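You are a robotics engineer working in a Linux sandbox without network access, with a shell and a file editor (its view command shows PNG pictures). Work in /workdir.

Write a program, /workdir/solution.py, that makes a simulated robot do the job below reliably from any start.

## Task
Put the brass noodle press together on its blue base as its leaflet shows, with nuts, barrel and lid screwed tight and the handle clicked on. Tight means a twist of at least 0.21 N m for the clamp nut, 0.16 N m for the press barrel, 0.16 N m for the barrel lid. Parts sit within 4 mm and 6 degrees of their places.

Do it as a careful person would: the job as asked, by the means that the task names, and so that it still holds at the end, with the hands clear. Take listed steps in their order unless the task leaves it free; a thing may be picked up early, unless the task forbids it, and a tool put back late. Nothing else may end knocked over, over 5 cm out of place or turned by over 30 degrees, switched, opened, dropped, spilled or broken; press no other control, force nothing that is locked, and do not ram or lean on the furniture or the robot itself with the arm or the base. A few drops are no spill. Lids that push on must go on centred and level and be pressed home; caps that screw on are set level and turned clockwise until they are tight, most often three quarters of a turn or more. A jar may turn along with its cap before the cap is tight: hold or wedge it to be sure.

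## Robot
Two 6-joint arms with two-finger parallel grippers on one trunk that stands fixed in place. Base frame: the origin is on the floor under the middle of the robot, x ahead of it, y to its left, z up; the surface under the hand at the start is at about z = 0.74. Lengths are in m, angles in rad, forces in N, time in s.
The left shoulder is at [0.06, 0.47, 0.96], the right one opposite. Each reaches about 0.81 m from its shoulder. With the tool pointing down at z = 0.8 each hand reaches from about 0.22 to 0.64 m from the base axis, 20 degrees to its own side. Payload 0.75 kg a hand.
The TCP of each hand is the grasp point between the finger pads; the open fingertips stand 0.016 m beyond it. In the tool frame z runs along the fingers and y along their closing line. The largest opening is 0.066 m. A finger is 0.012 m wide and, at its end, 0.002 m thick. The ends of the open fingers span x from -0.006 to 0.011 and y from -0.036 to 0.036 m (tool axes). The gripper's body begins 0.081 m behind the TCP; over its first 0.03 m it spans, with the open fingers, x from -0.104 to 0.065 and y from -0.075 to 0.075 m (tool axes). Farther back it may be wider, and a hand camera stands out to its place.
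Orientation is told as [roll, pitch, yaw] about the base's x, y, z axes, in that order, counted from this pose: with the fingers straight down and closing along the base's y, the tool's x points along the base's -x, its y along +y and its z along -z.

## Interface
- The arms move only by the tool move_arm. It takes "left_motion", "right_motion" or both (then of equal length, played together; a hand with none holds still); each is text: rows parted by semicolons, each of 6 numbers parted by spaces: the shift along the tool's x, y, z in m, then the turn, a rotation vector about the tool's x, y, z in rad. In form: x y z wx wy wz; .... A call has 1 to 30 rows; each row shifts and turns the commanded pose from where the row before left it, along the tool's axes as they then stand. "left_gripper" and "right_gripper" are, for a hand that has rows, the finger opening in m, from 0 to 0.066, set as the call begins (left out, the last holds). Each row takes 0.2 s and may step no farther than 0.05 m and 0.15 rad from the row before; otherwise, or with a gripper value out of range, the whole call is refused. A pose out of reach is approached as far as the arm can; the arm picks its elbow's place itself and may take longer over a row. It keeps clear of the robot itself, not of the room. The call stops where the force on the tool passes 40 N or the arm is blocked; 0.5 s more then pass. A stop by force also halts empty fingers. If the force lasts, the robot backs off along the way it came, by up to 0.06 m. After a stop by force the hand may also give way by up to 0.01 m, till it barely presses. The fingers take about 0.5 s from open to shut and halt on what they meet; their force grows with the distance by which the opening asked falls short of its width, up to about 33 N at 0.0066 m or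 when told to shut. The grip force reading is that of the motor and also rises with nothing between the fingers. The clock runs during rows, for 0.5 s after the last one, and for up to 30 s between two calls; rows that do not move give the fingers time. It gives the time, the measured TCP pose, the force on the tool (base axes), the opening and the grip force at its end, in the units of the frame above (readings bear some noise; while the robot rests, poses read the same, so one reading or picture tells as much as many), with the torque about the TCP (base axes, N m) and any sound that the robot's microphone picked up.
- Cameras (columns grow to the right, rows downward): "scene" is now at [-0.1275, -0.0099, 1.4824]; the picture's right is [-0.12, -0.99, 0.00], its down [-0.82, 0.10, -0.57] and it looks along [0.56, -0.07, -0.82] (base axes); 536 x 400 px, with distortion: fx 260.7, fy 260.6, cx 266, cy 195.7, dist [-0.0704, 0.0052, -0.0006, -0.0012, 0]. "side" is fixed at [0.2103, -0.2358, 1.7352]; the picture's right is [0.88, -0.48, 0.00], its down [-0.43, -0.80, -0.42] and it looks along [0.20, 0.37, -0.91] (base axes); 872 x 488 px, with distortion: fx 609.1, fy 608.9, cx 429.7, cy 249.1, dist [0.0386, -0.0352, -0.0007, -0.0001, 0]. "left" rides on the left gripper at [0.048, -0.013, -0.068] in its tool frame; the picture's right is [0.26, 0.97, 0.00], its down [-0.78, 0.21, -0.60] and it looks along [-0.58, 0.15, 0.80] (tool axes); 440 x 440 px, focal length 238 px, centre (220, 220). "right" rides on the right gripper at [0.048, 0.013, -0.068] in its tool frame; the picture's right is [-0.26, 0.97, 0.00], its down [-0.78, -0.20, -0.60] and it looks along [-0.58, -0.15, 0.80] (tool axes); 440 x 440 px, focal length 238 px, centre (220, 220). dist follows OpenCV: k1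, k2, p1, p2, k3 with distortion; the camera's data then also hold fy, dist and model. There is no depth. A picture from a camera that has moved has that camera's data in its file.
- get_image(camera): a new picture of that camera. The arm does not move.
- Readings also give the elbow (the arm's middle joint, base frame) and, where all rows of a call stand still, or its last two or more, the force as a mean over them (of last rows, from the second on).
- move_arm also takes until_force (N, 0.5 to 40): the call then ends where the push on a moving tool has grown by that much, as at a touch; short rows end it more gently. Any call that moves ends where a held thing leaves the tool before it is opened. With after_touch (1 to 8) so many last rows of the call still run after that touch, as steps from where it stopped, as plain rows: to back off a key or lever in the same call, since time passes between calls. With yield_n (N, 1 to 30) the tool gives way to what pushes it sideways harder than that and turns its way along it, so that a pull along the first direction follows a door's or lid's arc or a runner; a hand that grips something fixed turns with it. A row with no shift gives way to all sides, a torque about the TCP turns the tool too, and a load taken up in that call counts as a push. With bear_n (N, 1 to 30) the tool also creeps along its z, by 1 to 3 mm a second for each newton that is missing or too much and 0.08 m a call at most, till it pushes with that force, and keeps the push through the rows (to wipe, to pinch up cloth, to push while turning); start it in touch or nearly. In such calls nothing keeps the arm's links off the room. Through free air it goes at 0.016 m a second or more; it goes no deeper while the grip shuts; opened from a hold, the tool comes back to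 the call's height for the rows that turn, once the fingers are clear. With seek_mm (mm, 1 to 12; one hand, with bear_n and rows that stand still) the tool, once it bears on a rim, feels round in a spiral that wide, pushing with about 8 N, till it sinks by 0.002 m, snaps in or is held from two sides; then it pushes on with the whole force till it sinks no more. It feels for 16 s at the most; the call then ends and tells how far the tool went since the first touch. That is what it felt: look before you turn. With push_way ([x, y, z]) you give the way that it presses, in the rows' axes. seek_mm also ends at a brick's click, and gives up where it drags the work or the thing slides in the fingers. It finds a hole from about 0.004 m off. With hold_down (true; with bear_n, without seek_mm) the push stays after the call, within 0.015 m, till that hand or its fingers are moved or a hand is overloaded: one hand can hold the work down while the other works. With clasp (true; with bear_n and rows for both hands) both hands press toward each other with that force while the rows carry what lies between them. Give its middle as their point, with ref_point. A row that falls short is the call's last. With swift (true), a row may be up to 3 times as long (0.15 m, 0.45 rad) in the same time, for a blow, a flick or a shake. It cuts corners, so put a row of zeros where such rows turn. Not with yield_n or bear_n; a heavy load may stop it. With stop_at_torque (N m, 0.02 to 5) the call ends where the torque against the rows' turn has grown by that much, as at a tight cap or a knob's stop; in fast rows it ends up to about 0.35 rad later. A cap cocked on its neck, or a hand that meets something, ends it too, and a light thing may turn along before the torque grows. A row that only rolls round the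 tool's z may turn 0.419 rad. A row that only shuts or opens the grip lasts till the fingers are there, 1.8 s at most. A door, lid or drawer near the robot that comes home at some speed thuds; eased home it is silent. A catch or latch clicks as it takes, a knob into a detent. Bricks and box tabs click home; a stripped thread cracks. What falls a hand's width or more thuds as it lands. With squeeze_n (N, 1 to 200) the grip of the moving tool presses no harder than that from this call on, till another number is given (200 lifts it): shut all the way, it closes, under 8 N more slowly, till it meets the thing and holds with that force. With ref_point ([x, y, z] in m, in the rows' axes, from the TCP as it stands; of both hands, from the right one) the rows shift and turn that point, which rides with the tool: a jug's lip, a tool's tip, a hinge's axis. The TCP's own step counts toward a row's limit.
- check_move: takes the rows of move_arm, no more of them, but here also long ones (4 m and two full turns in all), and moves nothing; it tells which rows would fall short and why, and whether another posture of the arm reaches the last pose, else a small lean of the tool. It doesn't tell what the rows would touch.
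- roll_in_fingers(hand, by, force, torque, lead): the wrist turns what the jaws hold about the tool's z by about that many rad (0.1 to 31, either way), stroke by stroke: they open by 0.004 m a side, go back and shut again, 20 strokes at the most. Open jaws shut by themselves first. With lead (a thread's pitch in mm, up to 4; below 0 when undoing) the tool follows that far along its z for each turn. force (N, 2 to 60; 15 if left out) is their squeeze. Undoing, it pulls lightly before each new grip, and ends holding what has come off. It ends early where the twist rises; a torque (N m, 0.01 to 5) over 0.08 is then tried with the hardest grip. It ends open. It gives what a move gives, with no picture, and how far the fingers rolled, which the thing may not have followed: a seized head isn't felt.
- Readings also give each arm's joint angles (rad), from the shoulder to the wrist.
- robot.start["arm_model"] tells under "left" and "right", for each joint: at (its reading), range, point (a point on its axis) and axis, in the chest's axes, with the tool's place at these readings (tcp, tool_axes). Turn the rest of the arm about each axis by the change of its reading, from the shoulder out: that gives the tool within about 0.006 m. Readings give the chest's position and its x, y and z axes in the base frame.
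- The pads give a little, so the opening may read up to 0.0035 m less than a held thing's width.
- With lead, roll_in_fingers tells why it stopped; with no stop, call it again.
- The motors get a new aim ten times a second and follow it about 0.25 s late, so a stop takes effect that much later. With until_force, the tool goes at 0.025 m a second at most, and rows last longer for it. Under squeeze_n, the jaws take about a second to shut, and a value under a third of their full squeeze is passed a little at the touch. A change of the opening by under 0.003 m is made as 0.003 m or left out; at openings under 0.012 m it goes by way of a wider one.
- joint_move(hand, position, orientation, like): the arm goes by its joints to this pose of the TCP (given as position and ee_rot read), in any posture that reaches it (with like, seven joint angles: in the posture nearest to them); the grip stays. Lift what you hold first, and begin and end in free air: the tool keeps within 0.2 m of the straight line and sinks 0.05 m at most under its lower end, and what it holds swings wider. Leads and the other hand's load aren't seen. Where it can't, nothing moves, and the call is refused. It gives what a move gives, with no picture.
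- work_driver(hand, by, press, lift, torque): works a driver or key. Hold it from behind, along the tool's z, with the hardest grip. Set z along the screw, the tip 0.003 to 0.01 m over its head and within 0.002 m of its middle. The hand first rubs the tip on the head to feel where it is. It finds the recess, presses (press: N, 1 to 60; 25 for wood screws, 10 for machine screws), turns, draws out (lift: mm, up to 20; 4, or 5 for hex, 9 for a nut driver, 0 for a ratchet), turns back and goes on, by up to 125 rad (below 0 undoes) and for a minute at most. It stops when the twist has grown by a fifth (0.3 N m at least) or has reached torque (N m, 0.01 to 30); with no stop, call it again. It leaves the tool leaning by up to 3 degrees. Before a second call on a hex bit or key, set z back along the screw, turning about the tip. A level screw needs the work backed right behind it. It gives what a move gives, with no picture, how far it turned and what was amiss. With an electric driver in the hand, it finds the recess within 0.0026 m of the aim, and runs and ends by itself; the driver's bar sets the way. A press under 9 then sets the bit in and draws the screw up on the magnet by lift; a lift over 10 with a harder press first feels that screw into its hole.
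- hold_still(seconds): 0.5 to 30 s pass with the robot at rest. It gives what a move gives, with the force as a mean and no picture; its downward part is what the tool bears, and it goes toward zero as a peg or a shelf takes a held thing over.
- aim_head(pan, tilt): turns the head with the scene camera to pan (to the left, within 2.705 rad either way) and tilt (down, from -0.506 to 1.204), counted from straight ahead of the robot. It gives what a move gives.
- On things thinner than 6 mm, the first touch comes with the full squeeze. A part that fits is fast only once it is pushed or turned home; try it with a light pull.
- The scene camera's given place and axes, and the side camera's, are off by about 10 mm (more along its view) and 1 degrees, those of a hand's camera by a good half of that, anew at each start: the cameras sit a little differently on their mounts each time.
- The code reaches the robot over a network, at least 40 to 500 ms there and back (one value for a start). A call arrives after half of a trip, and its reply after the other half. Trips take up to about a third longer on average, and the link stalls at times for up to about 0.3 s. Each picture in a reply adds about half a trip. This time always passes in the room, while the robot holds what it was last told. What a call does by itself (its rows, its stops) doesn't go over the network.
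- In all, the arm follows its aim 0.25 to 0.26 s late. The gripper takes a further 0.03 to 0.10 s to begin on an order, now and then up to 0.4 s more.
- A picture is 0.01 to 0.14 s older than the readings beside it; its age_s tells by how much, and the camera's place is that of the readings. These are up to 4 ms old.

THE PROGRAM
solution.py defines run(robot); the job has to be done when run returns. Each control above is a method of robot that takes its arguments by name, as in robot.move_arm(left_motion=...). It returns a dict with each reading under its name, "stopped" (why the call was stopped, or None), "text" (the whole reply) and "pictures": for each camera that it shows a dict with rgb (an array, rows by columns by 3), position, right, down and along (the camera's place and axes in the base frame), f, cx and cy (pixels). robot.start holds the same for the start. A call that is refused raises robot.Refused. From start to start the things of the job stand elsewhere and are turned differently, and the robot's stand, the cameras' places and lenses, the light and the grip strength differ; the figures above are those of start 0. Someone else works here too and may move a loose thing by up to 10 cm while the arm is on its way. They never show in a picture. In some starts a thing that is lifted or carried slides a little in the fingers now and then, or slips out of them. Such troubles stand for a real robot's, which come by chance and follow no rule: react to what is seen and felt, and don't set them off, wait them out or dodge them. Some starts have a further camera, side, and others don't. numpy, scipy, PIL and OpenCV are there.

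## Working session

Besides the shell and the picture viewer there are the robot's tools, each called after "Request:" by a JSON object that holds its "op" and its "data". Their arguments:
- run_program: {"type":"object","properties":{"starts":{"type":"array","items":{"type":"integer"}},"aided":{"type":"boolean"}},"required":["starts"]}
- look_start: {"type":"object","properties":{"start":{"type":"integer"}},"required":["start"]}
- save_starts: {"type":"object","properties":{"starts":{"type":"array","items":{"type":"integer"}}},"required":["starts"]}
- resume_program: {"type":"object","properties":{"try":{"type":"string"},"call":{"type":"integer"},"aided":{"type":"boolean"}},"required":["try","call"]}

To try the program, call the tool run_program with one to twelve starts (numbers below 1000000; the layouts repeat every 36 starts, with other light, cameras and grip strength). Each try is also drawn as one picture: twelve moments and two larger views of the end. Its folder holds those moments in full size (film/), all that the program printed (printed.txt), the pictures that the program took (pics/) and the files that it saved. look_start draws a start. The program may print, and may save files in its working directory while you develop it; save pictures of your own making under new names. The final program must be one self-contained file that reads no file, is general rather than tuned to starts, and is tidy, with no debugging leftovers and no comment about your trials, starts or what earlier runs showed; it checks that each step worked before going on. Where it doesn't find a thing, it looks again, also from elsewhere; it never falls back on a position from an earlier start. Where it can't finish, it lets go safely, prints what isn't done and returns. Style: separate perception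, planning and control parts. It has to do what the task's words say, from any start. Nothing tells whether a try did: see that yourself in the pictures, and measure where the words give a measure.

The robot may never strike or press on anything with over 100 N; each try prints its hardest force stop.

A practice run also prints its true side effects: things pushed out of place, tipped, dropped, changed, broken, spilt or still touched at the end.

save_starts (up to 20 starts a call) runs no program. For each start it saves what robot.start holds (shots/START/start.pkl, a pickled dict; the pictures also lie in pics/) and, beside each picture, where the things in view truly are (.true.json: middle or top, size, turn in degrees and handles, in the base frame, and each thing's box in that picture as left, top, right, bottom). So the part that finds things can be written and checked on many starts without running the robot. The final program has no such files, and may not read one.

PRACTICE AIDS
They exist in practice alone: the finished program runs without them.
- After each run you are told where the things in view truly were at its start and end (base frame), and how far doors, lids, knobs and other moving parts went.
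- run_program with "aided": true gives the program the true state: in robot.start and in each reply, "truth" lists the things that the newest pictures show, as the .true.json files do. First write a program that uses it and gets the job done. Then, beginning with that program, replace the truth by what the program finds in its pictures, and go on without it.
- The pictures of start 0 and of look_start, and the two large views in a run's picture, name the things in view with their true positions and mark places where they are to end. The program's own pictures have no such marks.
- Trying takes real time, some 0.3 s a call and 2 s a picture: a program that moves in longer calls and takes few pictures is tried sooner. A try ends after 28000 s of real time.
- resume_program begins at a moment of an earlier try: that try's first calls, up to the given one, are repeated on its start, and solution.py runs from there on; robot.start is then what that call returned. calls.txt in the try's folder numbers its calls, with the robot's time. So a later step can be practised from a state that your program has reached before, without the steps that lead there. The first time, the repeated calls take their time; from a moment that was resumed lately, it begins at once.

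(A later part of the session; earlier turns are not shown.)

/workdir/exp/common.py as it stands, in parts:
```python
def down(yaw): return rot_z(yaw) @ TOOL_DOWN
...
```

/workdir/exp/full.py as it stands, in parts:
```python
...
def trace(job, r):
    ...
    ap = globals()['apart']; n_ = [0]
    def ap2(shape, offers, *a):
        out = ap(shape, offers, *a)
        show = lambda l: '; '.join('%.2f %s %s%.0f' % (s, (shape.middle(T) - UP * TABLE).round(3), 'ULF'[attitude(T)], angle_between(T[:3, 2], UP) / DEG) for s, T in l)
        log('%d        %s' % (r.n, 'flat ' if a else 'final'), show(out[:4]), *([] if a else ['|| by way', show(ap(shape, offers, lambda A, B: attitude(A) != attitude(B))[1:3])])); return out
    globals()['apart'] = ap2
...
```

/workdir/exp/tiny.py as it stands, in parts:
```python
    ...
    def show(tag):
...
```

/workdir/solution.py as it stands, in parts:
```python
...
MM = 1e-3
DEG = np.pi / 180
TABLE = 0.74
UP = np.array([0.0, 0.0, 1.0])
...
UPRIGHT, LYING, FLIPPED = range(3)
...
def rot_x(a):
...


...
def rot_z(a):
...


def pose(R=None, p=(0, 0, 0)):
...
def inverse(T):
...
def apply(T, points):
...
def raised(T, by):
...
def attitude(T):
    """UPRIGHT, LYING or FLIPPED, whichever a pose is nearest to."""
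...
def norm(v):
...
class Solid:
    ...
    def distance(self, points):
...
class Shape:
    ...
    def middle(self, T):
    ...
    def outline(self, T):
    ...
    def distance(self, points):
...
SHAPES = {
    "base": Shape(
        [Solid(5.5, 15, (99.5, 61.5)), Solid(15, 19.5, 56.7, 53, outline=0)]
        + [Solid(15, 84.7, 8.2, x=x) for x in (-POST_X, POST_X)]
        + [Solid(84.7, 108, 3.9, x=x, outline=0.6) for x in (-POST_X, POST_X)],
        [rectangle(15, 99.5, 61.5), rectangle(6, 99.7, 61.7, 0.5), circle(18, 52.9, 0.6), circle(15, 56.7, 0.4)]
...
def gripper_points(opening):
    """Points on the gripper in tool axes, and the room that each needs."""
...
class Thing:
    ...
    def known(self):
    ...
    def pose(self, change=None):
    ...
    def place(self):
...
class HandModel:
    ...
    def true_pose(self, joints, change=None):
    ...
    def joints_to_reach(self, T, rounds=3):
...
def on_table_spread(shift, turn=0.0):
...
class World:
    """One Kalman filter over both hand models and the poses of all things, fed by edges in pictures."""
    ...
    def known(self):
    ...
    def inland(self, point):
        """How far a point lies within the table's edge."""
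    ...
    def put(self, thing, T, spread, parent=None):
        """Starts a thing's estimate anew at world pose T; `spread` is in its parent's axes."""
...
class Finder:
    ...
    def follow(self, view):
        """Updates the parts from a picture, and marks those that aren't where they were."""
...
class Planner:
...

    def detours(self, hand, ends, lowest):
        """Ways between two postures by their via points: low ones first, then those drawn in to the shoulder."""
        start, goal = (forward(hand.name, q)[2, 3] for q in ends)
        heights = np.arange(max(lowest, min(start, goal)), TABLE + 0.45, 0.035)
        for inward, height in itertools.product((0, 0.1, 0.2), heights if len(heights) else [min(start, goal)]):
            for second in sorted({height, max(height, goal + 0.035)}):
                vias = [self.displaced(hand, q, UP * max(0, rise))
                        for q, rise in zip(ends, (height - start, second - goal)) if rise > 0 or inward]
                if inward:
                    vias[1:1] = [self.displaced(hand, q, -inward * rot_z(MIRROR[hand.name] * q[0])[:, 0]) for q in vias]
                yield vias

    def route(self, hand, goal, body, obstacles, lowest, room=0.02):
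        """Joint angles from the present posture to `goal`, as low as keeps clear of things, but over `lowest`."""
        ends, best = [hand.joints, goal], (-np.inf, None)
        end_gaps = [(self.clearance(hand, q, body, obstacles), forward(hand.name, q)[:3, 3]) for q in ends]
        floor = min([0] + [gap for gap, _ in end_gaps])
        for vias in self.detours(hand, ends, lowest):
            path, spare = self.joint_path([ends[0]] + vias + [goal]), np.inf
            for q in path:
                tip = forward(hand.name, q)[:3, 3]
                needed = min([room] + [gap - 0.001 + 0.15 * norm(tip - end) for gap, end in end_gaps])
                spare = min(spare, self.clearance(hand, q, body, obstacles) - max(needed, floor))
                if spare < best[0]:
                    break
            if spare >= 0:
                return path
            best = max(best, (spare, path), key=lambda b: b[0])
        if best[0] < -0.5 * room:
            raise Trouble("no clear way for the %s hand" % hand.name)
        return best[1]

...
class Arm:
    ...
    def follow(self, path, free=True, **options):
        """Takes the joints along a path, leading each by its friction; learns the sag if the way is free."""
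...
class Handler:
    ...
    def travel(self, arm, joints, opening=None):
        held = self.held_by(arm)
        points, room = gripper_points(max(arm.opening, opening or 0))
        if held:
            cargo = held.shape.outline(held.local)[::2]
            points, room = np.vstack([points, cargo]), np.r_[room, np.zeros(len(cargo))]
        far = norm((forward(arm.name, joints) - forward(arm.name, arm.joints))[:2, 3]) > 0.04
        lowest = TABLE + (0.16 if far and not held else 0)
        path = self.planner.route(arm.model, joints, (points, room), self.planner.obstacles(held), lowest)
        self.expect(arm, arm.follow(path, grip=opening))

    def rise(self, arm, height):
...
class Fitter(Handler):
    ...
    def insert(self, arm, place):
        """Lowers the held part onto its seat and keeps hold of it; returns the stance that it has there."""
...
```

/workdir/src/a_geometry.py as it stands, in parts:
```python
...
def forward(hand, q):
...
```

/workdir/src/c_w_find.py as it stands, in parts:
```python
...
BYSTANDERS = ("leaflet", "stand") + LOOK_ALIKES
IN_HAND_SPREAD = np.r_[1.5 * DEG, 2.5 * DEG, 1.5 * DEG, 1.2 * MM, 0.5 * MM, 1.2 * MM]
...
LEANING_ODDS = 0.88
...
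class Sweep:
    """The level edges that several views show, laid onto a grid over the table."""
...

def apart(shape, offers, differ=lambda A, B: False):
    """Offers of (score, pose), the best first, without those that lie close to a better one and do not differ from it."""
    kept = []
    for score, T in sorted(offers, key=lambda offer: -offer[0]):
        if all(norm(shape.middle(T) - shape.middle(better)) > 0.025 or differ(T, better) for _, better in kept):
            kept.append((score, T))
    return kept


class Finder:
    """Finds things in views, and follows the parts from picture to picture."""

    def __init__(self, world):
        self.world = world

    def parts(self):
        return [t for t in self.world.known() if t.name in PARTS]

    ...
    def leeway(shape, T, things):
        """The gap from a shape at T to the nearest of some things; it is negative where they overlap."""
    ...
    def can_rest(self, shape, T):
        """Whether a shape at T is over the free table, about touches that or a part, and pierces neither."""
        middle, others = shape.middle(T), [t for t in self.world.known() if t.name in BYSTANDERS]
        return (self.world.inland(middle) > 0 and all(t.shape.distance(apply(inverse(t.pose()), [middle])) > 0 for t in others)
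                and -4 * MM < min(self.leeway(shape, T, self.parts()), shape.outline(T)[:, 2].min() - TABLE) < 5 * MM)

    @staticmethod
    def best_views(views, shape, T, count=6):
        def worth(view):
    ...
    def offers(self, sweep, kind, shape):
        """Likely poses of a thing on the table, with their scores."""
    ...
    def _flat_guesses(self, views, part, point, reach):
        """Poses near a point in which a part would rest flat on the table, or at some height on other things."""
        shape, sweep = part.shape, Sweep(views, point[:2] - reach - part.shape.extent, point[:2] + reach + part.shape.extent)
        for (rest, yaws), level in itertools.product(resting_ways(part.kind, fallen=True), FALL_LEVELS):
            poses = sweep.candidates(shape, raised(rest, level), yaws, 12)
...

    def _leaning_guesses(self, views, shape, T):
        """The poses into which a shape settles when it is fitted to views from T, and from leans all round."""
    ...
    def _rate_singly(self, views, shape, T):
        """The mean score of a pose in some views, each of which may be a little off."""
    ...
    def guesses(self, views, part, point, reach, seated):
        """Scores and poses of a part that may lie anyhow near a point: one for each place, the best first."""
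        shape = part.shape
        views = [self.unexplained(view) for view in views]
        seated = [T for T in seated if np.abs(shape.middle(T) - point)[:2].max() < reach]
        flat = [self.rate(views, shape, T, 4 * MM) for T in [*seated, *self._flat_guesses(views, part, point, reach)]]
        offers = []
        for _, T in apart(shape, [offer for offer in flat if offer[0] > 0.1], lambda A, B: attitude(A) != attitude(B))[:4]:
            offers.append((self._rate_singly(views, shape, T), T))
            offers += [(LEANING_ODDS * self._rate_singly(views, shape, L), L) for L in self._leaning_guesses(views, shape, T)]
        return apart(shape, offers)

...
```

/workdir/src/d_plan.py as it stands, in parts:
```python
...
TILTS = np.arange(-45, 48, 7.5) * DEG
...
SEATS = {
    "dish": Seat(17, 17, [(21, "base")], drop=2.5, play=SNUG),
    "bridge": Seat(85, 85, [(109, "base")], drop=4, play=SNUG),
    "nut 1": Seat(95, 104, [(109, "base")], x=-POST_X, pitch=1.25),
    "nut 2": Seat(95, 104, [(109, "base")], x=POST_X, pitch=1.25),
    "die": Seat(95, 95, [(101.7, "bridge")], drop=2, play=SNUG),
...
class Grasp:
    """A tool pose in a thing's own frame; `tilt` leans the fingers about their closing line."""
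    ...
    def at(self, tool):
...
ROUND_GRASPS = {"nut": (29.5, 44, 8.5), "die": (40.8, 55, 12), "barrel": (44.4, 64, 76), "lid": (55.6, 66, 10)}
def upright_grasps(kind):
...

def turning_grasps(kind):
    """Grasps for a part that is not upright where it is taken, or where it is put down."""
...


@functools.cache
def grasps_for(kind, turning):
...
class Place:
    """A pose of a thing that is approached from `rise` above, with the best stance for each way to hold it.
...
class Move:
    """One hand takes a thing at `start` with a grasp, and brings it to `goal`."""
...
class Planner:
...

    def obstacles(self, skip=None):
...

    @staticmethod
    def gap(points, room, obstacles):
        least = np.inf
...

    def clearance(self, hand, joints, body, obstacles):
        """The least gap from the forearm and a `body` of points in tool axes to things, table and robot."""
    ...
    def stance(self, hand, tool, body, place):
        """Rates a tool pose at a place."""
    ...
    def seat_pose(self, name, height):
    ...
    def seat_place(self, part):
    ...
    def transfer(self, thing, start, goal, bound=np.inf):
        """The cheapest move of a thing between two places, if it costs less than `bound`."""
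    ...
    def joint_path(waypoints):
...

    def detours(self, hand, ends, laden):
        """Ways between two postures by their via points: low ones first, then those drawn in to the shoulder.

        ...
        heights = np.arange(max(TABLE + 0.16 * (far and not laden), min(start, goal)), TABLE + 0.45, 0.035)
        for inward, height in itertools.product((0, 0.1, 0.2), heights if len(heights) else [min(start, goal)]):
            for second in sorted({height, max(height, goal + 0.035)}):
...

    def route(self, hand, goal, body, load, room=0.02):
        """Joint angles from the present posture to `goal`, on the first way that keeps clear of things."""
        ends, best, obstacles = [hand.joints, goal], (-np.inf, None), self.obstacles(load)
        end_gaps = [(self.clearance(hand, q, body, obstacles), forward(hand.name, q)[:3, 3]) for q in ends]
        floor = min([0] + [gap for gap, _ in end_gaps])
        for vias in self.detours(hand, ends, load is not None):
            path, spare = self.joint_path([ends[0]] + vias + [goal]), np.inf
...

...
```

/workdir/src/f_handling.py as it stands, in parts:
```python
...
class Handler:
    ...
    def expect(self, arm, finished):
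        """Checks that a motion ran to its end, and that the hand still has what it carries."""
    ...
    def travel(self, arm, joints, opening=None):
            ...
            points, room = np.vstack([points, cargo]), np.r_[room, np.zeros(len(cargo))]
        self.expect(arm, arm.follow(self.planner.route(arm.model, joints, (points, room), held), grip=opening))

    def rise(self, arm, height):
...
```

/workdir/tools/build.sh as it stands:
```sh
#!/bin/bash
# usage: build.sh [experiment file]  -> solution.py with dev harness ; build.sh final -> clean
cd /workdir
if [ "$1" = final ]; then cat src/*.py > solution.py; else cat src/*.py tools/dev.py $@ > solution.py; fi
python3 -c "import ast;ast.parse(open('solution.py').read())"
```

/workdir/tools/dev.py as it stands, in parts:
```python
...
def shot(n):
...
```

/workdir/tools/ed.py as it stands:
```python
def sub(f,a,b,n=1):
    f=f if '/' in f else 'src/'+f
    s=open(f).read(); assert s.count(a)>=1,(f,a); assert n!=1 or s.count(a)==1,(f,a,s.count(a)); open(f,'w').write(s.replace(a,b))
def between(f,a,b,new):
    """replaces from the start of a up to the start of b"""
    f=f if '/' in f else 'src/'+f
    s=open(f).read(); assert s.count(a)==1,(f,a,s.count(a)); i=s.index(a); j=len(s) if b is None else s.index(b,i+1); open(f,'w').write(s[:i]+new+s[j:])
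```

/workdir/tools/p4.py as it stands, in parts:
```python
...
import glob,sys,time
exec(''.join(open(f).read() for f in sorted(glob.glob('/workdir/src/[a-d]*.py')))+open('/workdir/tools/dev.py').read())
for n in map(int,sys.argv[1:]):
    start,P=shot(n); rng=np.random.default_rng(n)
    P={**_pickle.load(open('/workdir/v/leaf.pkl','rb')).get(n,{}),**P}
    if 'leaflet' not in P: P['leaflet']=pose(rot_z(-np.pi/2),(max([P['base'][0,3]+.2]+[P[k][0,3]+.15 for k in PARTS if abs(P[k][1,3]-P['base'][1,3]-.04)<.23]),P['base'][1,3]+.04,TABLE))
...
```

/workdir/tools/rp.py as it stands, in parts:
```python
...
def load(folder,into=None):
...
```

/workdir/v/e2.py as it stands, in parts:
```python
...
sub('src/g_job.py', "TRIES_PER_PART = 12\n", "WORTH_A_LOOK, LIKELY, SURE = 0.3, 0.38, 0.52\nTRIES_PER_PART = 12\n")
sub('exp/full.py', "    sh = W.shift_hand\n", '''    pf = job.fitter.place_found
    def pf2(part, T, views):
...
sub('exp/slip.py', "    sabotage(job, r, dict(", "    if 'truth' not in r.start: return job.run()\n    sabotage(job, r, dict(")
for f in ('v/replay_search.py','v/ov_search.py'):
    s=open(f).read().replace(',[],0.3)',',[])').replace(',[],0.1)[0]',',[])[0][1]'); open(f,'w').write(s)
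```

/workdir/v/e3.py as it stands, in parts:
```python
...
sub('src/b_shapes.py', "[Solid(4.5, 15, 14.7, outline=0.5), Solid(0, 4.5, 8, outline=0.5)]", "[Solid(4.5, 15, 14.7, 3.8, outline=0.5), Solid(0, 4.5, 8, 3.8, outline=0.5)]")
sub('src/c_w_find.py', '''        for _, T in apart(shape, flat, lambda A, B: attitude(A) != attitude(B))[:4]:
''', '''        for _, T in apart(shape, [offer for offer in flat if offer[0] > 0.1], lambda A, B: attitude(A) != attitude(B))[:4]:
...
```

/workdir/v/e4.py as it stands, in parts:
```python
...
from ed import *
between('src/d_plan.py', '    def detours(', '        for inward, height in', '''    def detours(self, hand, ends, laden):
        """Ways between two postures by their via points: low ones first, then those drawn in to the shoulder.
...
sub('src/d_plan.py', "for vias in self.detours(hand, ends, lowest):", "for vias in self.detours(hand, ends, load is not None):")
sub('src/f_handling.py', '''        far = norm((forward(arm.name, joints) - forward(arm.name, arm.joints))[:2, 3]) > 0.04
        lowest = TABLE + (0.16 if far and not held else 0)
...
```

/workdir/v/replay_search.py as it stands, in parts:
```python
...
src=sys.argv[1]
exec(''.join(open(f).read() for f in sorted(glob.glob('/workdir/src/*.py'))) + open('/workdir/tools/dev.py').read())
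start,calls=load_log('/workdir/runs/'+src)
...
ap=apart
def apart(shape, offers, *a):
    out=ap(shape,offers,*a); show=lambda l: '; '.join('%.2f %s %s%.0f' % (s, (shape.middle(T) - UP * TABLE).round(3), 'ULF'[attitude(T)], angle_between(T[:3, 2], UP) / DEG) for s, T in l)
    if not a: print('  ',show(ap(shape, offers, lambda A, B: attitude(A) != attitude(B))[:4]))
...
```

```bash
cd /workdir; cat > v/e5.py <<'EOF'
import sys; sys.path.insert(0,'tools')
from ed import *
between('src/c_w_find.py', 'def apart(', 'class Finder', '''def apart(shape, offers, by_attitude=False):
    """Offers of (score, pose), the best first: one for each place, or for each attitude at a place."""
    def alike(A, B):
        return norm(shape.middle(A) - shape.middle(B)) < 0.025 and (not by_attitude or attitude(A) == attitude(B))

    kept = []
    for score, T in sorted(offers, key=lambda offer: -offer[0]):
        if score > 0.1 and not any(alike(T, better) for _, better in kept):
            kept.append((score, T))
    return kept


''')
between('src/c_w_find.py', '        middle, others = shape.middle(T), [t', '    @staticmethod\n    def best_views', '''        middle, others = shape.middle(T), [t for t in self.world.known() if t.name in BYSTANDERS]
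        if self.world.inland(middle) < 0 or any(t.shape.distance(apply(inverse(t.pose()), [middle])) < 0 for t in others):
            return False
        return -4 * MM < min(self.leeway(shape, T, self.parts()), shape.outline(T)[:, 2].min() - TABLE) < 5 * MM

'''.replace("        if self.world.inland(middle) < 0 or any(t.shape.distance(apply(inverse(t.pose()), [middle])) < 0 for t in others):", "        within_others = any(t.shape.distance(apply(inverse(t.pose()), [middle])) < 0 for t in others)\n        if within_others or self.world.inland(middle) < 0:"))
sub('src/c_w_find.py', '''        shape, sweep = part.shape, Sweep(views, point[:2] - reach - part.shape.extent, point[:2] + reach + part.shape.extent)
''', '''        shape = part.shape
        sweep = Sweep(views, point[:2] - reach - shape.extent, point[:2] + reach + shape.extent)
''')
between('src/c_w_find.py', '        for _, T in apart(shape, [offer', '        return apart(shape, offers)', '''        for _, T in apart(shape, flat, by_attitude=True)[:4]:
            offers.append((self._rate_singly(views, shape, T), T))
            for leaning in self._leaning_guesses(views, shape, T):
                offers.append((LEANING_ODDS * self._rate_singly(views, shape, leaning), leaning))
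''')
between('src/d_plan.py', 'def turning_grasps(', '@functools.cache', '''def face_grasps(kind):
    """Grasps by the flat faces of a disc that stands on edge."""
    height = SHAPES[kind].height
    grasp = Grasp(height / MM, height / MM + 13, 0, 0, floor=-np.inf, cost=1)
    return [grasp.at(pose(rot_z(np.pi / 2) @ rot_x(a), UP * height / 2) @ grasp.tool) for a in (np.pi / 2, -np.pi / 2)]


def turning_grasps(kind):
    """Grasps for a part that is not upright where it is taken, or where it is put down."""
    if kind in ("barrel", "plunger"):
        width, opening, heights = (44.4, 66, (48, 36, 60, 72)) if kind == "barrel" else (10.8, 30, (40, 60))
        return [Grasp(width, opening, h, t, floor=-np.inf, cost=abs(h - heights[0]) / 40)
                for h in heights for t in np.r_[-135:-40:9, 45:136:9] * DEG]
    if kind == "handle":
        on_bar = [Grasp(15, 24, 0, t, floor=-np.inf) for t in TILTS[3:-3:3]]
        return [g.at(pose(rot_x(roll), (x, 0, 20 * MM)) @ g.tool)
                for g in on_bar for x in (-0.03, 0.03) for roll in np.r_[45:316:7.5] * DEG]
    if kind in ROUND_GRASPS:
        grasps = [Grasp(*ROUND_GRASPS[kind], t * DEG, floor=0 if abs(t) < 55 else -np.inf) for t in np.r_[-90:91:7.5]]
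        grasps += [g.at(SHAPES[kind].upside_down @ g.tool) for g in grasps]
        return grasps + (face_grasps(kind) if kind in ("nut", "die") else [])
    return upright_grasps(kind)


''')
sub('exp/full.py', '''    def ap2(shape, offers, *a):
        out = ap(shape, offers, *a)''', '''    def ap2(shape, offers, by_attitude=False):
        out = ap(shape, offers, by_attitude); a = by_attitude''')
sub('exp/full.py', "show(ap(shape, offers, lambda A, B: attitude(A) != attitude(B))[1:3])", "show(ap(shape, offers, True)[1:3])")
sub('v/replay_search.py', '''def apart(shape, offers, *a):
    out=ap(shape,offers,*a);''', '''def apart(shape, offers, by_attitude=False):
    a=by_attitude; out=ap(shape,offers,a);''')
sub('v/replay_search.py', "lambda A, B: attitude(A) != attitude(B)", "True")
EOF
python3 v/e5.py; awk 'length>120{print FILENAME":"FNR": "$0}' src/*.py
cat > tools/p5.py <<'EOF'
"""offline: the carry paths from the table to the seats"""
import glob,sys,time
exec(''.join(open(f).read() for f in sorted(glob.glob('/workdir/src/[a-d]*.py')))+open('/workdir/tools/dev.py').read())
for n in map(int,sys.argv[1:]):
    start,P=shot(n); P={**_pickle.load(open('/workdir/v/leaf.pkl','rb')).get(n,{}),**P}
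    W=World(start,list(P)); pl=Planner(W); out=[]
    for k,T in P.items(): W.put(W[k],T,on_table_spread(.001))
    for name,seat in SEATS.items():
        if name not in P: continue
        t=W[name]; m=pl.transfer(t,Place(pl,t,t.pose()),pl.seat_place(t)) if attitude(t.pose())==UPRIGHT else Move(np.inf)
        if m.hand:
            h=m.hand; h.joints=h.joints_to_reach(raised(m.start.stance(h,m.grasp).tool,.03)); goal=h.joints_to_reach(raised(m.goal.stance(h,m.grasp).tool,seat.clear-seat.rests+.015))
            W.put(t,h.pose()@inverse(m.grasp.tool),IN_HAND_SPREAD,h); pts,room=gripper_points(m.grasp.width); cargo=t.shape.outline(t.local)[::2]; t0=time.time()
            path=pl.route(h,goal,(np.vstack([pts,cargo]),np.r_[room,np.zeros(len(cargo))]),t)
            ps=np.array([(h.true_pose(q)@t.local)[:3,3] for q in path]); d=np.linalg.norm(ps[:,:2]-ps[-1,:2],axis=1); hi=ps[:,2]>TABLE+.08
            out.append('%s n%d %.0f/%.0f lo%.0f %.1fs'%(name[:3],len(path),100*d[hi].max() if hi.any() else 0,100*d[0],1e3*(ps[:,2].min()-TABLE),time.time()-t0))
        W.put(t,pl.seat_pose(name,seat.home),on_table_spread(.001))
    print(n,' | '.join(out),flush=True)
EOF
(python3 tools/p5.py 22 7 1 3 &  python3 tools/p5.py 13 4 9 6; wait); tools/build.sh exp/full.py exp/flip.py; tail -3 solution.py | cut -c1-100
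```

```text
22 dis n37 24/21 lo36 0.9s | bri n31 23/22 lo47 0.2s | nut n29 7/25 lo31 0.0s | nut n25 12/14 lo48 0.1s | die n19 23/23 lo53 0.1s | lid n30 29/27 lo54 0.3s | han n35 28/30 lo46 0.4s
13 dis n26 21/21 lo36 1.0s | bri n40 27/27 lo40 0.2s | nut n29 7/21 lo31 0.0s | nut n32 13/19 lo32 0.1s | die n18 18/18 lo56 0.1s | plu n25 17/19 lo47 0.2s | lid n24 18/18 lo56 0.2s | han n31 30/30 lo56 0.2s
7 nut n21 15/19 lo33 0.1s | nut n27 33/33 lo48 0.2s | die n29 26/25 lo51 0.2s | bar n19 17/17 lo51 0.1s | plu n48 22/19 lo51 0.3s | lid n32 31/30 lo58 0.3s | han n36 30/31 lo53 0.3s
4 dis n32 27/27 lo36 0.8s | bri n36 24/24 lo45 0.2s | nut n19 9/17 lo35 0.1s | nut n27 13/13 lo47 0.1s | die n31 19/18 lo51 0.2s | plu n42 24/30 lo36 0.1s | lid n21 20/20 lo51 0.1s | han n40 25/25 lo47 0.2s
1 dis n52 27/25 lo36 1.1s | bri n39 26/25 lo43 0.2s | nut n32 14/20 lo32 0.1s | die n25 21/21 lo56 0.2s | plu n25 27/27 lo53 0.2s | han n24 23/23 lo56 0.2s
9 dis n45 29/25 lo36 0.9s | bri n40 28/28 lo44 0.2s | nut n26 9/13 lo32 0.1s | nut n35 36/36 lo45 0.2s | die n24 17/24 lo48 0.1s | plu n19 17/18 lo48 0.1s | lid n22 16/16 lo56 0.1s | han n27 17/17 lo57 0.2s
3 dis n27 22/22 lo36 0.9s | bri n40 24/26 lo53 0.2s | nut n21 9/11 lo33 0.1s | nut n29 11/17 lo31 0.1s | plu n33 15/21 lo32 0.1s | lid n24 22/25 lo47 0.1s | han n39 19/19 lo47 0.5s
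6 dis n47 24/22 lo36 0.9s | bri n36 27/27 lo41 0.1s | nut n26 11/13 lo32 0.1s | nut n30 12/12 lo48 0.1s | die n34 30/30 lo50 0.2s | plu n17 21/24 lo48 0.1s | lid n33 31/29 lo59 0.3s | han n27 15/15 lo51 0.2s
            log('RESULT', name, 'trouble', e); job.clear_hands()
            with contextlib.suppress(Trouble): job.find_missing()
    log('END', r.n, r.last['time_s'], 'cpu', _time.process_time())
```

```bash
cd /workdir; cat > v/dbg.py <<'EOF'
s=open('/workdir/tools/p5.py').read()
s=s.replace("            path=pl.route(","""            if name in ('handle','die','lid'):
              for vias in list(pl.detours(h,[h.joints,goal],True))[:4]:
                pp=pl.joint_path([h.joints]+vias+[goal]); body=(np.vstack([pts,cargo]),np.r_[room,np.zeros(len(cargo))]); print(name,[forward(h.name,q)[:3,3].round(2).tolist() for q in [h.joints]+vias+[goal]],' '.join('%.0f'%(1e3*pl.clearance(h,q,body,pl.obstacles(t))) for q in pp))
            path=pl.route(""")
exec(s)
EOF
python3 v/dbg.py 4 22 | cut -c1-260
```

```text
die [[0.42, -0.17, 0.79], [0.43, -0.05, 0.81], [0.43, -0.05, 0.89], [0.42, 0.0, 0.88]] 18 9 1 -2 -4 -7 -6 -5 -7 -8 -6 -5 -4 -4 -8 -4 -4 -5 -7 19 19 19 18 21 20 19 17 16
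die [[0.42, -0.17, 0.79], [0.43, -0.07, 0.81], [0.43, -0.07, 0.89], [0.42, 0.0, 0.88]] 18 9 1 -2 -3 -6 -6 -7 -7 -10 -5 -3 -3 -3 -5 1 17 17 17 16 16 15 15 18 18 18 17 16
die [[0.42, -0.17, 0.79], [0.43, -0.1, 0.81], [0.43, -0.1, 0.89], [0.42, 0.0, 0.88]] 18 8 2 -3 -4 -8 -9 -5 -9 -9 -6 -8 -4 17 17 16 15 14 14 14 14 14 13 14 18 17 17 17 16
die [[0.42, -0.17, 0.79], [0.43, -0.13, 0.81], [0.43, -0.13, 0.89], [0.42, 0.0, 0.88]] 18 10 4 -2 -2 -6 -6 2 8 18 30 30 24 18 16 14 13 12 12 13 13 12 12 13 17 17 17 16 16
lid [[0.57, -0.12, 0.79], [0.48, -0.02, 0.8], [0.48, -0.02, 1.03], [0.42, 0.0, 1.02]] 31 26 13 -1 -4 -9 -8 -8 -4 -6 -4 -4 -3 4 11 18 24 30 40 40 30 24 21 21 28
lid [[0.57, -0.12, 0.79], [0.5, -0.03, 0.8], [0.5, -0.03, 1.03], [0.42, 0.0, 1.02]] 32 24 10 -3 -8 -8 -1 10 17 22 26 32 39 45 52 58 64 64 50 37 26 20 20 28
lid [[0.57, -0.12, 0.79], [0.52, -0.05, 0.8], [0.52, -0.05, 1.03], [0.42, 0.0, 1.02]] 33 27 14 1 1 15 29 36 48 50 58 66 73 82 244 264 264 72 53 35 21 18 28
lid [[0.57, -0.12, 0.79], [0.55, -0.08, 0.8], [0.55, -0.08, 1.03], [0.42, 0.0, 1.02]] 34 32 23 23 30 43 57 69 81 111 183 204 224 244 264 264 262 78 57 37 22 18 28
handle [[0.32, -0.22, 0.8], [0.42, -0.05, 0.81], [0.42, -0.05, 1.03], [0.42, 0.0, 1.02]] 29 28 28 28 27 21 11 1 -5 -6 -15 -12 -14 -14 -6 -5 -2 -2 -2 -3 -7 10 16 26 44 44 35 23 18 18
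handle [[0.32, -0.22, 0.8], [0.41, -0.09, 0.81], [0.41, -0.09, 1.03], [0.42, 0.0, 1.02]] 30 29 30 30 30 24 14 5 -4 -10 -10 -10 -8 -7 -6 9 30 26 27 33 47 61 74 74 57 42 34 22 17 18
handle [[0.32, -0.22, 0.8], [0.39, -0.12, 0.81], [0.39, -0.12, 1.03], [0.42, 0.0, 1.02]] 30 31 31 32 33 31 21 12 4 4 6 10 14 27 45 73 195 209 221 234 234 238 78 59 44 34 22 16 18
handle [[0.32, -0.22, 0.8], [0.37, -0.16, 0.81], [0.37, -0.16, 1.03], [0.42, 0.0, 1.02]] 31 33 34 36 38 36 36 40 46 52 64 91 174 187 202 218 218 222 226 232 238 62 45 34 23 16 18
4 dis n32 27/27 lo36 0.8s | bri n36 24/24 lo45 0.2s | nut n19 9/17 lo35 0.1s | nut n27 13/13 lo47 0.1s | die n31 19/18 lo51 0.2s | plu n42 24/30 lo36 0.1s | lid n21 20/20 lo51 0.2s | han n40 25/25 lo47 0.3s
die [[0.35, -0.09, 0.79], [0.47, 0.02, 0.81], [0.47, 0.02, 0.89], [0.51, 0.07, 0.88]] 32 33 23 16 15 3 -4 -5 -6 -6 -5 7 22 22 19 22 19 16
die [[0.35, -0.09, 0.79], [0.45, -0.01, 0.81], [0.45, -0.01, 0.89], [0.51, 0.07, 0.88]] 33 33 23 16 15 4 -6 -6 3 12 32 32 23 18 17 20 18 16
die [[0.35, -0.09, 0.79], [0.43, -0.03, 0.81], [0.43, -0.03, 0.89], [0.51, 0.07, 0.88]] 33 33 23 16 14 14 23 35 51 51 40 27 18 15 18 18 16
die [[0.35, -0.09, 0.79], [0.4, -0.06, 0.81], [0.4, -0.06, 0.89], [0.51, 0.07, 0.88]] 35 33 22 22 29 42 60 77 77 61 47 37 25 17 15 18 17 16
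lid [[0.49, -0.19, 0.79], [0.51, 0.0, 0.8], [0.47, -0.04, 1.01], [0.51, 0.07, 1.01]] 21 13 7 -0 -9 -12 -10 -11 -8 -8 -6 -7 -7 -5 -4 1 20 34 49 65 229 229 67 49 33 16 3 12 28
lid [[0.49, -0.19, 0.79], [0.51, -0.04, 0.8], [0.47, -0.08, 1.01], [0.51, 0.07, 1.01]] 23 18 13 3 -5 -10 -4 -5 -9 -7 -7 -6 -4 15 44 68 204 233 233 227 88 63 42 24 4 9 28
lid [[0.49, -0.19, 0.79], [0.5, -0.08, 0.8], [0.47, -0.12, 1.02], [0.51, 0.07, 1.01]] 25 22 12 3 -5 -1 -4 -4 10 23 42 62 82 189 215 240 240 232 225 221 79 58 40 22 3 8 28
lid [[0.49, -0.19, 0.79], [0.5, -0.12, 0.8], [0.47, -0.16, 1.02], [0.51, 0.07, 1.01]] 28 27 19 11 2 2 21 42 60 90 157 181 205 228 251 251 240 230 222 217 85 62 43 25 5 6 28
handle [[0.38, -0.21, 0.8], [0.49, -0.01, 0.81], [0.45, -0.05, 1.01], [0.51, 0.07, 1.02]] 22 15 10 6 5 3 2 3 5 -5 -6 -7 -7 -9 -3 18 48 87 205 233 233 232 57 43 28 20 10 18
handle [[0.38, -0.21, 0.8], [0.47, -0.05, 0.81], [0.42, -0.09, 1.02], [0.51, 0.07, 1.02]] 24 19 16 15 14 15 15 18 14 3 3 13 29 50 79 181 211 239 239 233 229 227 59 43 29 21 9 18
handle [[0.38, -0.21, 0.8], [0.45, -0.09, 0.81], [0.41, -0.13, 1.03], [0.51, 0.07, 1.02]] 26 23 23 23 26 29 29 29 49 64 86 115 172 200 220 229 229 232 234 228 224 223 57 40 28 20 8 18
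handle [[0.38, -0.21, 0.8], [0.42, -0.14, 0.81], [0.41, -0.13, 1.02], [0.51, 0.07, 1.02]] 29 29 30 33 37 37 55 84 108 132 156 180 204 223 233 233 235 234 227 223 221 221 50 36 25 17 8 18
22 dis n37 24/21 lo36 0.9s | bri n31 23/22 lo47 0.2s | nut n29 7/25 lo31 0.0s | nut n25 12/14 lo48 0.1s | die n19 23/23 lo53 0.2s | lid n30 29/27 lo54 0.4s | han n35 28/30 lo46 0.4s
```

```bash
cd /workdir; cat > v/e6.py <<'EOF'
import sys; sys.path.insert(0,'tools')
from ed import *
between('src/d_plan.py', '    def detours(', '        for inward, height in', '''    def detours(self, hand, ends, lowest):
        """Ways between two postures by their via points: low ones first, then those drawn in to the shoulder."""
        start, goal = (forward(hand.name, q)[2, 3] for q in ends)
        heights = np.arange(max(lowest, min(start, goal)), TABLE + 0.45, 0.035)
''')
sub('src/d_plan.py', '''    def route(self, hand, goal, body, load, room=0.02):
        """Joint angles from the present posture to `goal`, on the first way that keeps clear of things."""
        ends, best, obstacles = [hand.joints, goal], (-np.inf, None), self.obstacles(load)
''', '''    def route(self, hand, goal, body, obstacles, lowest, room=0.02):
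        """Joint angles from the present posture to `goal`, as low as keeps clear of things, but over `lowest`."""
        ends, best = [hand.joints, goal], (-np.inf, None)
''')
sub('src/d_plan.py', "for vias in self.detours(hand, ends, load is not None):", "for vias in self.detours(hand, ends, lowest):")
sub('src/f_handling.py', '''        self.expect(arm, arm.follow(self.planner.route(arm.model, joints, (points, room), held), grip=opening))
''', '''        far = norm((forward(arm.name, joints) - forward(arm.name, arm.joints))[:2, 3]) > 0.04
        lowest = TABLE + (0.16 if far and not held else 0)
        path = self.planner.route(arm.model, joints, (points, room), self.planner.obstacles(held), lowest)
        self.expect(arm, arm.follow(path, grip=opening))
''')
EOF
python3 v/e6.py; rm tools/p5.py; tools/build.sh exp/full.py exp/flip.py; tail -3 solution.py | cut -c1-100; rm -rf src_old6; cp -r src src_old6
```

```text
            log('RESULT', name, 'trouble', e); job.clear_hands()
            with contextlib.suppress(Trouble): job.find_missing()
    log('END', r.n, r.last['time_s'], 'cpu', _time.process_time())
```

Request:
{"op": "run_program", "data": {"starts": [4,9,6], "aided": true}}

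```text
start 4: the program ran to its end; ended at 1017 s after 343 calls; force stops 0; side effects: none; picture: runs/031_start4/film.png
truly, at the start (base frame, m): press base middle [0.419, 0.006, 0.794], turned -83.0 degrees; enamel dish middle [0.531, 0.249, 0.755], turned -25.0 degrees; press bridge middle [0.351, 0.239, 0.748], turned 71.0 degrees; pierced die middle [0.42, -0.179, 0.748], turned -7.0 degrees; plunger middle [0.341, -0.296, 0.803], turned -87.0 degrees; clamp nut middle [0.594, 0.092, 0.747], turned -148.0 degrees; clamp nut middle [0.333, -0.154, 0.747], turned -167.0 degrees; press barrel middle [0.612, -0.237, 0.767], turned -151.0 degrees; barrel lid middle [0.574, -0.12, 0.749], turned 62.0 degrees; cross handle middle [0.32, -0.221, 0.754], turned -176.0 degrees; pot stand middle [0.485, -0.43, 0.811], turned -90.0 degrees; flame spreader middle [0.325, -0.365, 0.754], turned -90.0 degrees; filler cap middle [0.325, -0.45, 0.748], turned 90.0 degrees
truly, at the end (base frame, m):

start 9: the program ran to its end; ended at 1054 s after 376 calls; force stops 0; side effects: none; picture: runs/031_start9/film.png
truly, at the start (base frame, m): press base middle [0.486, 0.055, 0.794], turned 16.0 degrees; enamel dish middle [0.545, 0.297, 0.755], turned -167.0 degrees; press bridge middle [0.325, 0.283, 0.748], turned -100.0 degrees; pierced die middle [0.512, -0.181, 0.748], turned -168.0 degrees; plunger middle [0.381, -0.099, 0.803], turned -75.0 degrees; clamp nut middle [0.292, 0.094, 0.747], turned -74.0 degrees; clamp nut middle [0.392, -0.245, 0.747], turned 16.0 degrees; press barrel middle [0.307, -0.022, 0.767], turned -4.0 degrees; barrel lid middle [0.561, -0.091, 0.749], turned -120.0 degrees; cross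 handle middle [0.445, -0.112, 0.754], turned -88.0 degrees; flame spreader middle [0.325, -0.315, 0.754], turned -90.0 degrees; pot stand middle [0.485, -0.38, 0.811], turned -90.0 degrees
truly, at the end (base frame, m):

start 6: the program ran to its end; ended at 1219 s after 387 calls; force stops 0; side effects: none; picture: runs/031_start6/film.png
truly, at the start (base frame, m): press base middle [0.469, 0.074, 0.794], turned -90.0 degrees; enamel dish middle [0.511, 0.294, 0.755], turned -3.0 degrees; press bridge middle [0.324, 0.297, 0.748], turned -82.0 degrees; pierced die middle [0.302, -0.181, 0.748], turned -109.0 degrees; plunger middle [0.618, -0.109, 0.803], turned 30.0 degrees; clamp nut middle [0.339, 0.097, 0.747], turned -45.0 degrees; clamp nut middle [0.418, -0.11, 0.747], turned -20.0 degrees; press barrel middle [0.524, -0.124, 0.767], turned -36.0 degrees; barrel lid middle [0.446, -0.224, 0.749], turned 173.0 degrees; cross handle middle [0.343, -0.01, 0.754], turned -92.0 degrees; flame spreader middle [0.325, -0.315, 0.754], turned -90.0 degrees; pot stand middle [0.485, -0.38, 0.811], turned -90.0 degrees; filler cap middle [0.325, -0.4, 0.748], turned 90.0 degrees; wick knob middle [0.325, -0.475, 0.749], turned 90.0 degrees
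truly, at the end (base frame, m): press base middle [0.469, 0.074, 0.794], turned -90.0 degrees; enamel dish middle [0.511, 0.294, 0.755], turned -3.0 degrees; press bridge middle [0.324, 0.297, 0.748], turned -82.0 degrees; pierced die middle [0.302, -0.181, 0.748], turned -109.0 degrees; plunger middle [0.409, -0.089, 0.803], turned -99.0 degrees; clamp nut middle [0.284, 0.08, 0.748], turned -82.0 degrees; clamp nut middle [0.343, -0.117, 0.748], turned -77.0 degrees; press barrel middle [0.515, -0.137, 0.767], turned -114.0 degrees; barrel lid middle [0.275, 0.043, 0.755], turned -171.0 degrees; cross handle middle [0.343, -0.01, 0.754], turned -92.0 degrees; pot stand middle [0.485, -0.38, 0.811], turned -90.0 degrees; flame spreader middle [0.325, -0.315, 0.754], turned -90.0 degrees; filler cap middle [0.325, -0.4, 0.748], turned 90.0 degrees; wick knob middle [0.325, -0.475, 0.749], turned 90.0 degrees
```

```bash
cd /workdir; for s in 4 9 6; do echo "== $s"; grep -E "UPSET|FOUND|RESULT|NO MOVE|TROUBLE in (pick|put_down|search)|pick |final" runs/031_start$s/dev.txt | awk '/final/{last=$0; next} /FOUND/{sub(/.*final/,"",last); n=split(last,a,"\\|\\|"); gsub(/\[[^]]*\] /,"",last); print substr($0,1,135), "<<", substr(last,1,70); next} {print substr($0,1,110)}' | sed 's/pick move//; s/TRUTH/T/'; done
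```

```text
== 4
47 t111 (nut 1 right c4.1 tilt45 ->[ 0.303 -0.085] L) 
64 UPSET nut 1 side [ 0.303 -0.076  0.754]
64 t171 (nut 1 right c4.4 tilt52 ->[ 0.3   -0.056] F) 
83 UPSET nut 1 top [ 0.3   -0.055  0.748]
95 FOUND nut 1 [ 0.298 -0.056  0.747] lean 0  T [([0.594, 0.092, 0.747], 0), ([0.302, -0.053, 0.749], 176)] <<  0.69 U0 || by way 0.64 F180; 0.33 L90
107 FOUND nut 1 [ 0.298 -0.056  0.747] lean 0  T [([0.594, 0.092, 0.747], 0), ([0.302, -0.053, 0.749], 176)] <<  0.69 U0 || by way 0.63 F180; 0.31 L90
107 RESULT nut 1 U
107 t270 (nut 2 left c4.3 tilt45 ->[0.318 0.112] L) 
127 UPSET nut 2 side [0.316 0.106 0.754]
127 t325 (nut 2 left c6.0 tilt54 ->[0.285 0.041] F) 
132   TROUBLE in pick the fingers came down on something at the nut 2 
RESULT nut 2 trouble the fingers came down on something at the nut 2
UPSET handle side no way
149 FOUND handle [ 0.317 -0.224  0.754] lean 0  T [([0.32, -0.221, 0.754], 0)] <<  0.55 U0 || by way 0.40 F180; 0.38 L90
161 FOUND handle [ 0.317 -0.224  0.754] lean 0  T [([0.32, -0.221, 0.754], 0)] <<  0.55 U0 || by way 0.41 F180; 0.36 L90
161 RESULT handle U
161 t466 (plunger right c6.0 tilt54 ->[ 0.46  -0.255] L) 
180 UPSET plunger side [ 0.409 -0.287  0.752]
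193 FOUND plunger [ 0.408 -0.287  0.752] lean 96  T [([0.341, -0.296, 0.803], 0)] <<  0.65 L96 || by way 
193 t569 (plunger right c6.1 tilt44 ->[ 0.322 -0.147] U) 
223 FOUND plunger [ 0.321 -0.147  0.803] lean 0  T [([0.341, -0.296, 0.803], 0)] <<  0.70 U0; 0.20 L73 || by way 0.20 L73
223 RESULT plunger U
223 t659 (lid right c4.7 tilt38 ->[0.308 0.018] L) 
242 UPSET lid side [0.3   0.014 0.768]
260 FOUND lid [ 0.272 -0.009  0.75 ] lean 180  T [([0.574, -0.12, 0.749], 0)] <<  0.67 F180; 0.28 L90 || by way 0.64 U0; 0.28 L90
260 t765 (lid right c5.1 tilt52 ->[ 0.445 -0.267] L) 
291 FOUND nut 1 [ 0.298 -0.055  0.747] lean 0  T [([0.594, 0.092, 0.747], 0), ([0.302, -0.053, 0.749], 176)] <<  0.71 U0 || by way 0.64 F180; 0.37 L90
303 FOUND lid [ 0.415 -0.295  0.75 ] lean 180  T [([0.574, -0.12, 0.749], 0)] <<  0.68 F180; 0.32 L90 || by way 0.66 U0; 0.32 L90
303 t901 (lid right c4.4 tilt53 ->[ 0.456 -0.262] L) 
331 FOUND lid [ 0.42  -0.292  0.75 ] lean 0  T [([0.574, -0.12, 0.749], 0)] <<  0.67 U0; 0.17 L62 || by way 0.66 F180; 0.33 L90
343 FOUND lid [ 0.42  -0.291  0.749] lean 180  T [([0.574, -0.12, 0.749], 0)] <<  0.71 F180 || by way 0.68 U0; 0.25 L122
343 RESULT lid F
== 9
48 t105 (nut 1 left c4.3 tilt38 ->[0.366 0.141] L) 
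66 UPSET nut 1 side [0.359 0.131 0.754]
66 t170 (nut 1 left c4.3 tilt52 ->[0.3   0.068] F) 
85 UPSET nut 1 top [0.3   0.068 0.747]
97 FOUND nut 1 [0.3   0.069 0.747] lean 0  T [([0.305, 0.07, 0.749], 175), ([0.392, -0.245, 0.747], 0)] <<  0.72 U0 || by way 0.69 F180; 0.34 L90
109 FOUND nut 1 [0.3   0.07  0.747] lean 0  T [([0.305, 0.07, 0.749], 175), ([0.392, -0.245, 0.747], 0)] <<  0.72 U0 || by way 0.67 F180; 0.34 L90
109 RESULT nut 1 U
109 t275 (nut 2 right c4.5 tilt53 ->[ 0.368 -0.186] L) 
129 UPSET nut 2 side [ 0.377 -0.182  0.754]
129 t327 (nut 2 right c5.0 tilt54 ->[ 0.3   -0.123] F) 
148 UPSET nut 2 top [ 0.301 -0.124  0.748]
160 FOUND nut 2 [ 0.301 -0.125  0.747] lean 0  T [([0.305, 0.07, 0.749], 175), ([0.392, -0.245, 0.747], 0)] <<  0.69 U0 || by way 0.61 F180; 0.29 L90
172 FOUND nut 2 [ 0.301 -0.125  0.747] lean 0  T [([0.305, 0.07, 0.749], 175), ([0.392, -0.245, 0.747], 0)] <<  0.69 U0 || by way 0.61 F180; 0.29 L90
172 RESULT nut 2 U
186 FOUND nut 1 [0.3   0.07  0.747] lean 0  T [([0.305, 0.07, 0.749], 175), ([0.392, -0.245, 0.747], 0)] <<  0.73 U0 || by way 0.70 F180; 0.35 L90
UPSET handle side no way
200 FOUND handle [ 0.441 -0.112  0.754] lean 0  T [([0.445, -0.112, 0.754], 0)] <<  0.59 U0 || by way 0.49 F180; 0.43 L90
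212 FOUND handle [ 0.441 -0.112  0.754] lean 0  T [([0.445, -0.112, 0.754], 0)] <<  0.60 U0 || by way 0.48 F180; 0.42 L90
212 RESULT handle U
212 t617 (plunger right c5.1 tilt54 ->[ 0.404 -0.195] L) 
230 UPSET plunger side [ 0.372 -0.142  0.752]
242 FOUND plunger [ 0.373 -0.141  0.752] lean 96  T [([0.381, -0.099, 0.803], 0)] <<  0.61 L96 || by way 
242 t705 (plunger right c5.0 tilt42 ->[ 0.38  -0.087] U) 
270 FOUND plunger [ 0.385 -0.088  0.803] lean 0  T [([0.381, -0.099, 0.803], 0)] <<  0.71 U0; 0.25 L69 || by way 0.25 L69
270 RESULT plunger U
270 t782 (lid right c4.4 tilt45 ->[ 0.351 -0.2  ] L) 
288 UPSET lid side [ 0.36  -0.196  0.768]
300 FOUND lid [ 0.397 -0.175  0.749] lean 180  T [([0.561, -0.091, 0.749], 0)] <<  0.73 F180; 0.19 L84 || by way 0.64 U0; 0.27 L90
300 t853 (lid right c5.1 tilt37 ->[ 0.355 -0.202] L) 
328 FOUND lid [ 0.397 -0.187  0.749] lean 180  T [([0.561, -0.091, 0.749], 0)] <<  0.72 F180 || by way 0.63 U0; 0.17 L60
328 t924 (lid right c5.0 tilt38 ->[ 0.355 -0.207] L) 
345 t970 (lid right c4.3 tilt45 ->[ 0.358 -0.196] U) 
376 FOUND lid [ 0.356 -0.194  0.75 ] lean 0  T [([0.561, -0.091, 0.749], 0)] <<  0.75 U0 || by way 0.43 F180
376 RESULT lid U
== 6
46 t112 (nut 1 right c4.6 tilt53 ->[ 0.288 -0.107] L) 
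63 UPSET nut 1 side [ 0.284 -0.099  0.754]
63 t177 (nut 1 right c4.3 tilt45 ->[ 0.285 -0.098] F) 
75   TROUBLE in put_down the nut 1 slipped out of the fingers w27.0 F[0 1 4] M0.06
RESULT nut 1 trouble the nut 1 slipped out of the fingers
107 FOUND nut 1 [ 0.346 -0.119  0.747] lean 0  T [([0.339, 0.097, 0.747], 0), ([0.343, -0.117, 0.748], 180)] <<  0.66 U0 || by way 0.65 F180; 0.33 L90
107 t307 (nut 2 left c4.2 tilt45 ->[0.318 0.115] L) 
125 UPSET nut 2 side [0.313 0.107 0.754]
125 t358 (nut 2 left c4.4 tilt37 ->[0.285 0.072] F) 
137   TROUBLE in put_down the nut 2 slipped out of the fingers w27.0 F[-7  6  2] M-0.10
RESULT nut 2 trouble the nut 2 slipped out of the fingers
152 FOUND nut 2 [0.288 0.078 0.747] lean 0  T [([0.281, 0.072, 0.773], 180), ([0.343, -0.117, 0.748], 180)] <<  0.73 U0 || by way 0.66 F180; 0.41 L90
UPSET handle side no way
167 FOUND handle [ 0.347 -0.01   0.754] lean 0  T [([0.343, -0.01, 0.754], 0)] <<  0.65 U0 || by way 0.48 L90; 0.39 F171
179 FOUND handle [ 0.347 -0.01   0.754] lean 0  T [([0.343, -0.01, 0.754], 0)] <<  0.65 U0 || by way 0.47 L90; 0.40 F180
179 RESULT handle U
179 t574 (plunger right c6.7 tilt54 ->[ 0.436 -0.117] L) 
197 UPSET plunger side [ 0.388 -0.16   0.752]
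210 FOUND plunger [ 0.392 -0.157  0.752] lean 96  T [([0.618, -0.109, 0.803], 0)] <<  0.67 L96; 0.14 L108 || by way 0.14 L108
210 t671 (plunger right c6.7 tilt44 ->[ 0.414 -0.091] U) 
239 FOUND plunger [ 0.413 -0.089  0.803] lean 0  T [([0.618, -0.109, 0.803], 0)] <<  0.72 U0; 0.21 L72 || by way 0.21 L72
239 RESULT plunger U
239 t766 (lid right c5.1 tilt38 ->[ 0.413 -0.183] L) 
256 UPSET lid side [ 0.405 -0.187  0.768]
268 FOUND lid [ 0.372 -0.2    0.75 ] lean 180  T [([0.446, -0.224, 0.749], 0)] <<  0.75 F180 || by way 0.66 U0
268 t848 (lid right c4.7 tilt45 ->[ 0.39  -0.149] L) 
299 FOUND lid [ 0.416 -0.182  0.75 ] lean 180  T [([0.446, -0.224, 0.749], 0)] <<  0.73 F180; 0.19 L95 || by way 0.65 U0; 0.21 L96
299 t946 (lid right c4.6 tilt45 ->[ 0.302 -0.097] L) 
328 FOUND lid [ 0.287 -0.055  0.75 ] lean 180  T [([0.446, -0.224, 0.749], 0)] <<  0.71 F180 || by way 0.63 U0; 0.19 L103
328 t1029 (lid right c5.4 tilt45 ->[ 0.298 -0.001] L) 
360 FOUND lid [0.28  0.041 0.75 ] lean 180  T [([0.275, 0.043, 0.755], 168)] <<  0.66 F180; 0.19 L72 || by way 0.64 U0; 0.25 L58
360 t1126 (lid left c4.5 tilt45 ->[0.354 0.129] L) 
362   TROUBLE in pick the lid is not where it was 
RESULT lid trouble the lid is not where it was
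375 FOUND nut 2 [0.289 0.081 0.747] lean 180  T [([0.284, 0.08, 0.748], 180), ([0.343, -0.117, 0.748], 180)] <<  0.70 F180 || by way 0.68 U0; 0.38 L90
387 FOUND lid [0.28  0.042 0.75 ] lean 180  T [([0.275, 0.043, 0.755], 168)] <<  0.67 F180; 0.25 L69 || by way 0.63 U0; 0.29 L90
```

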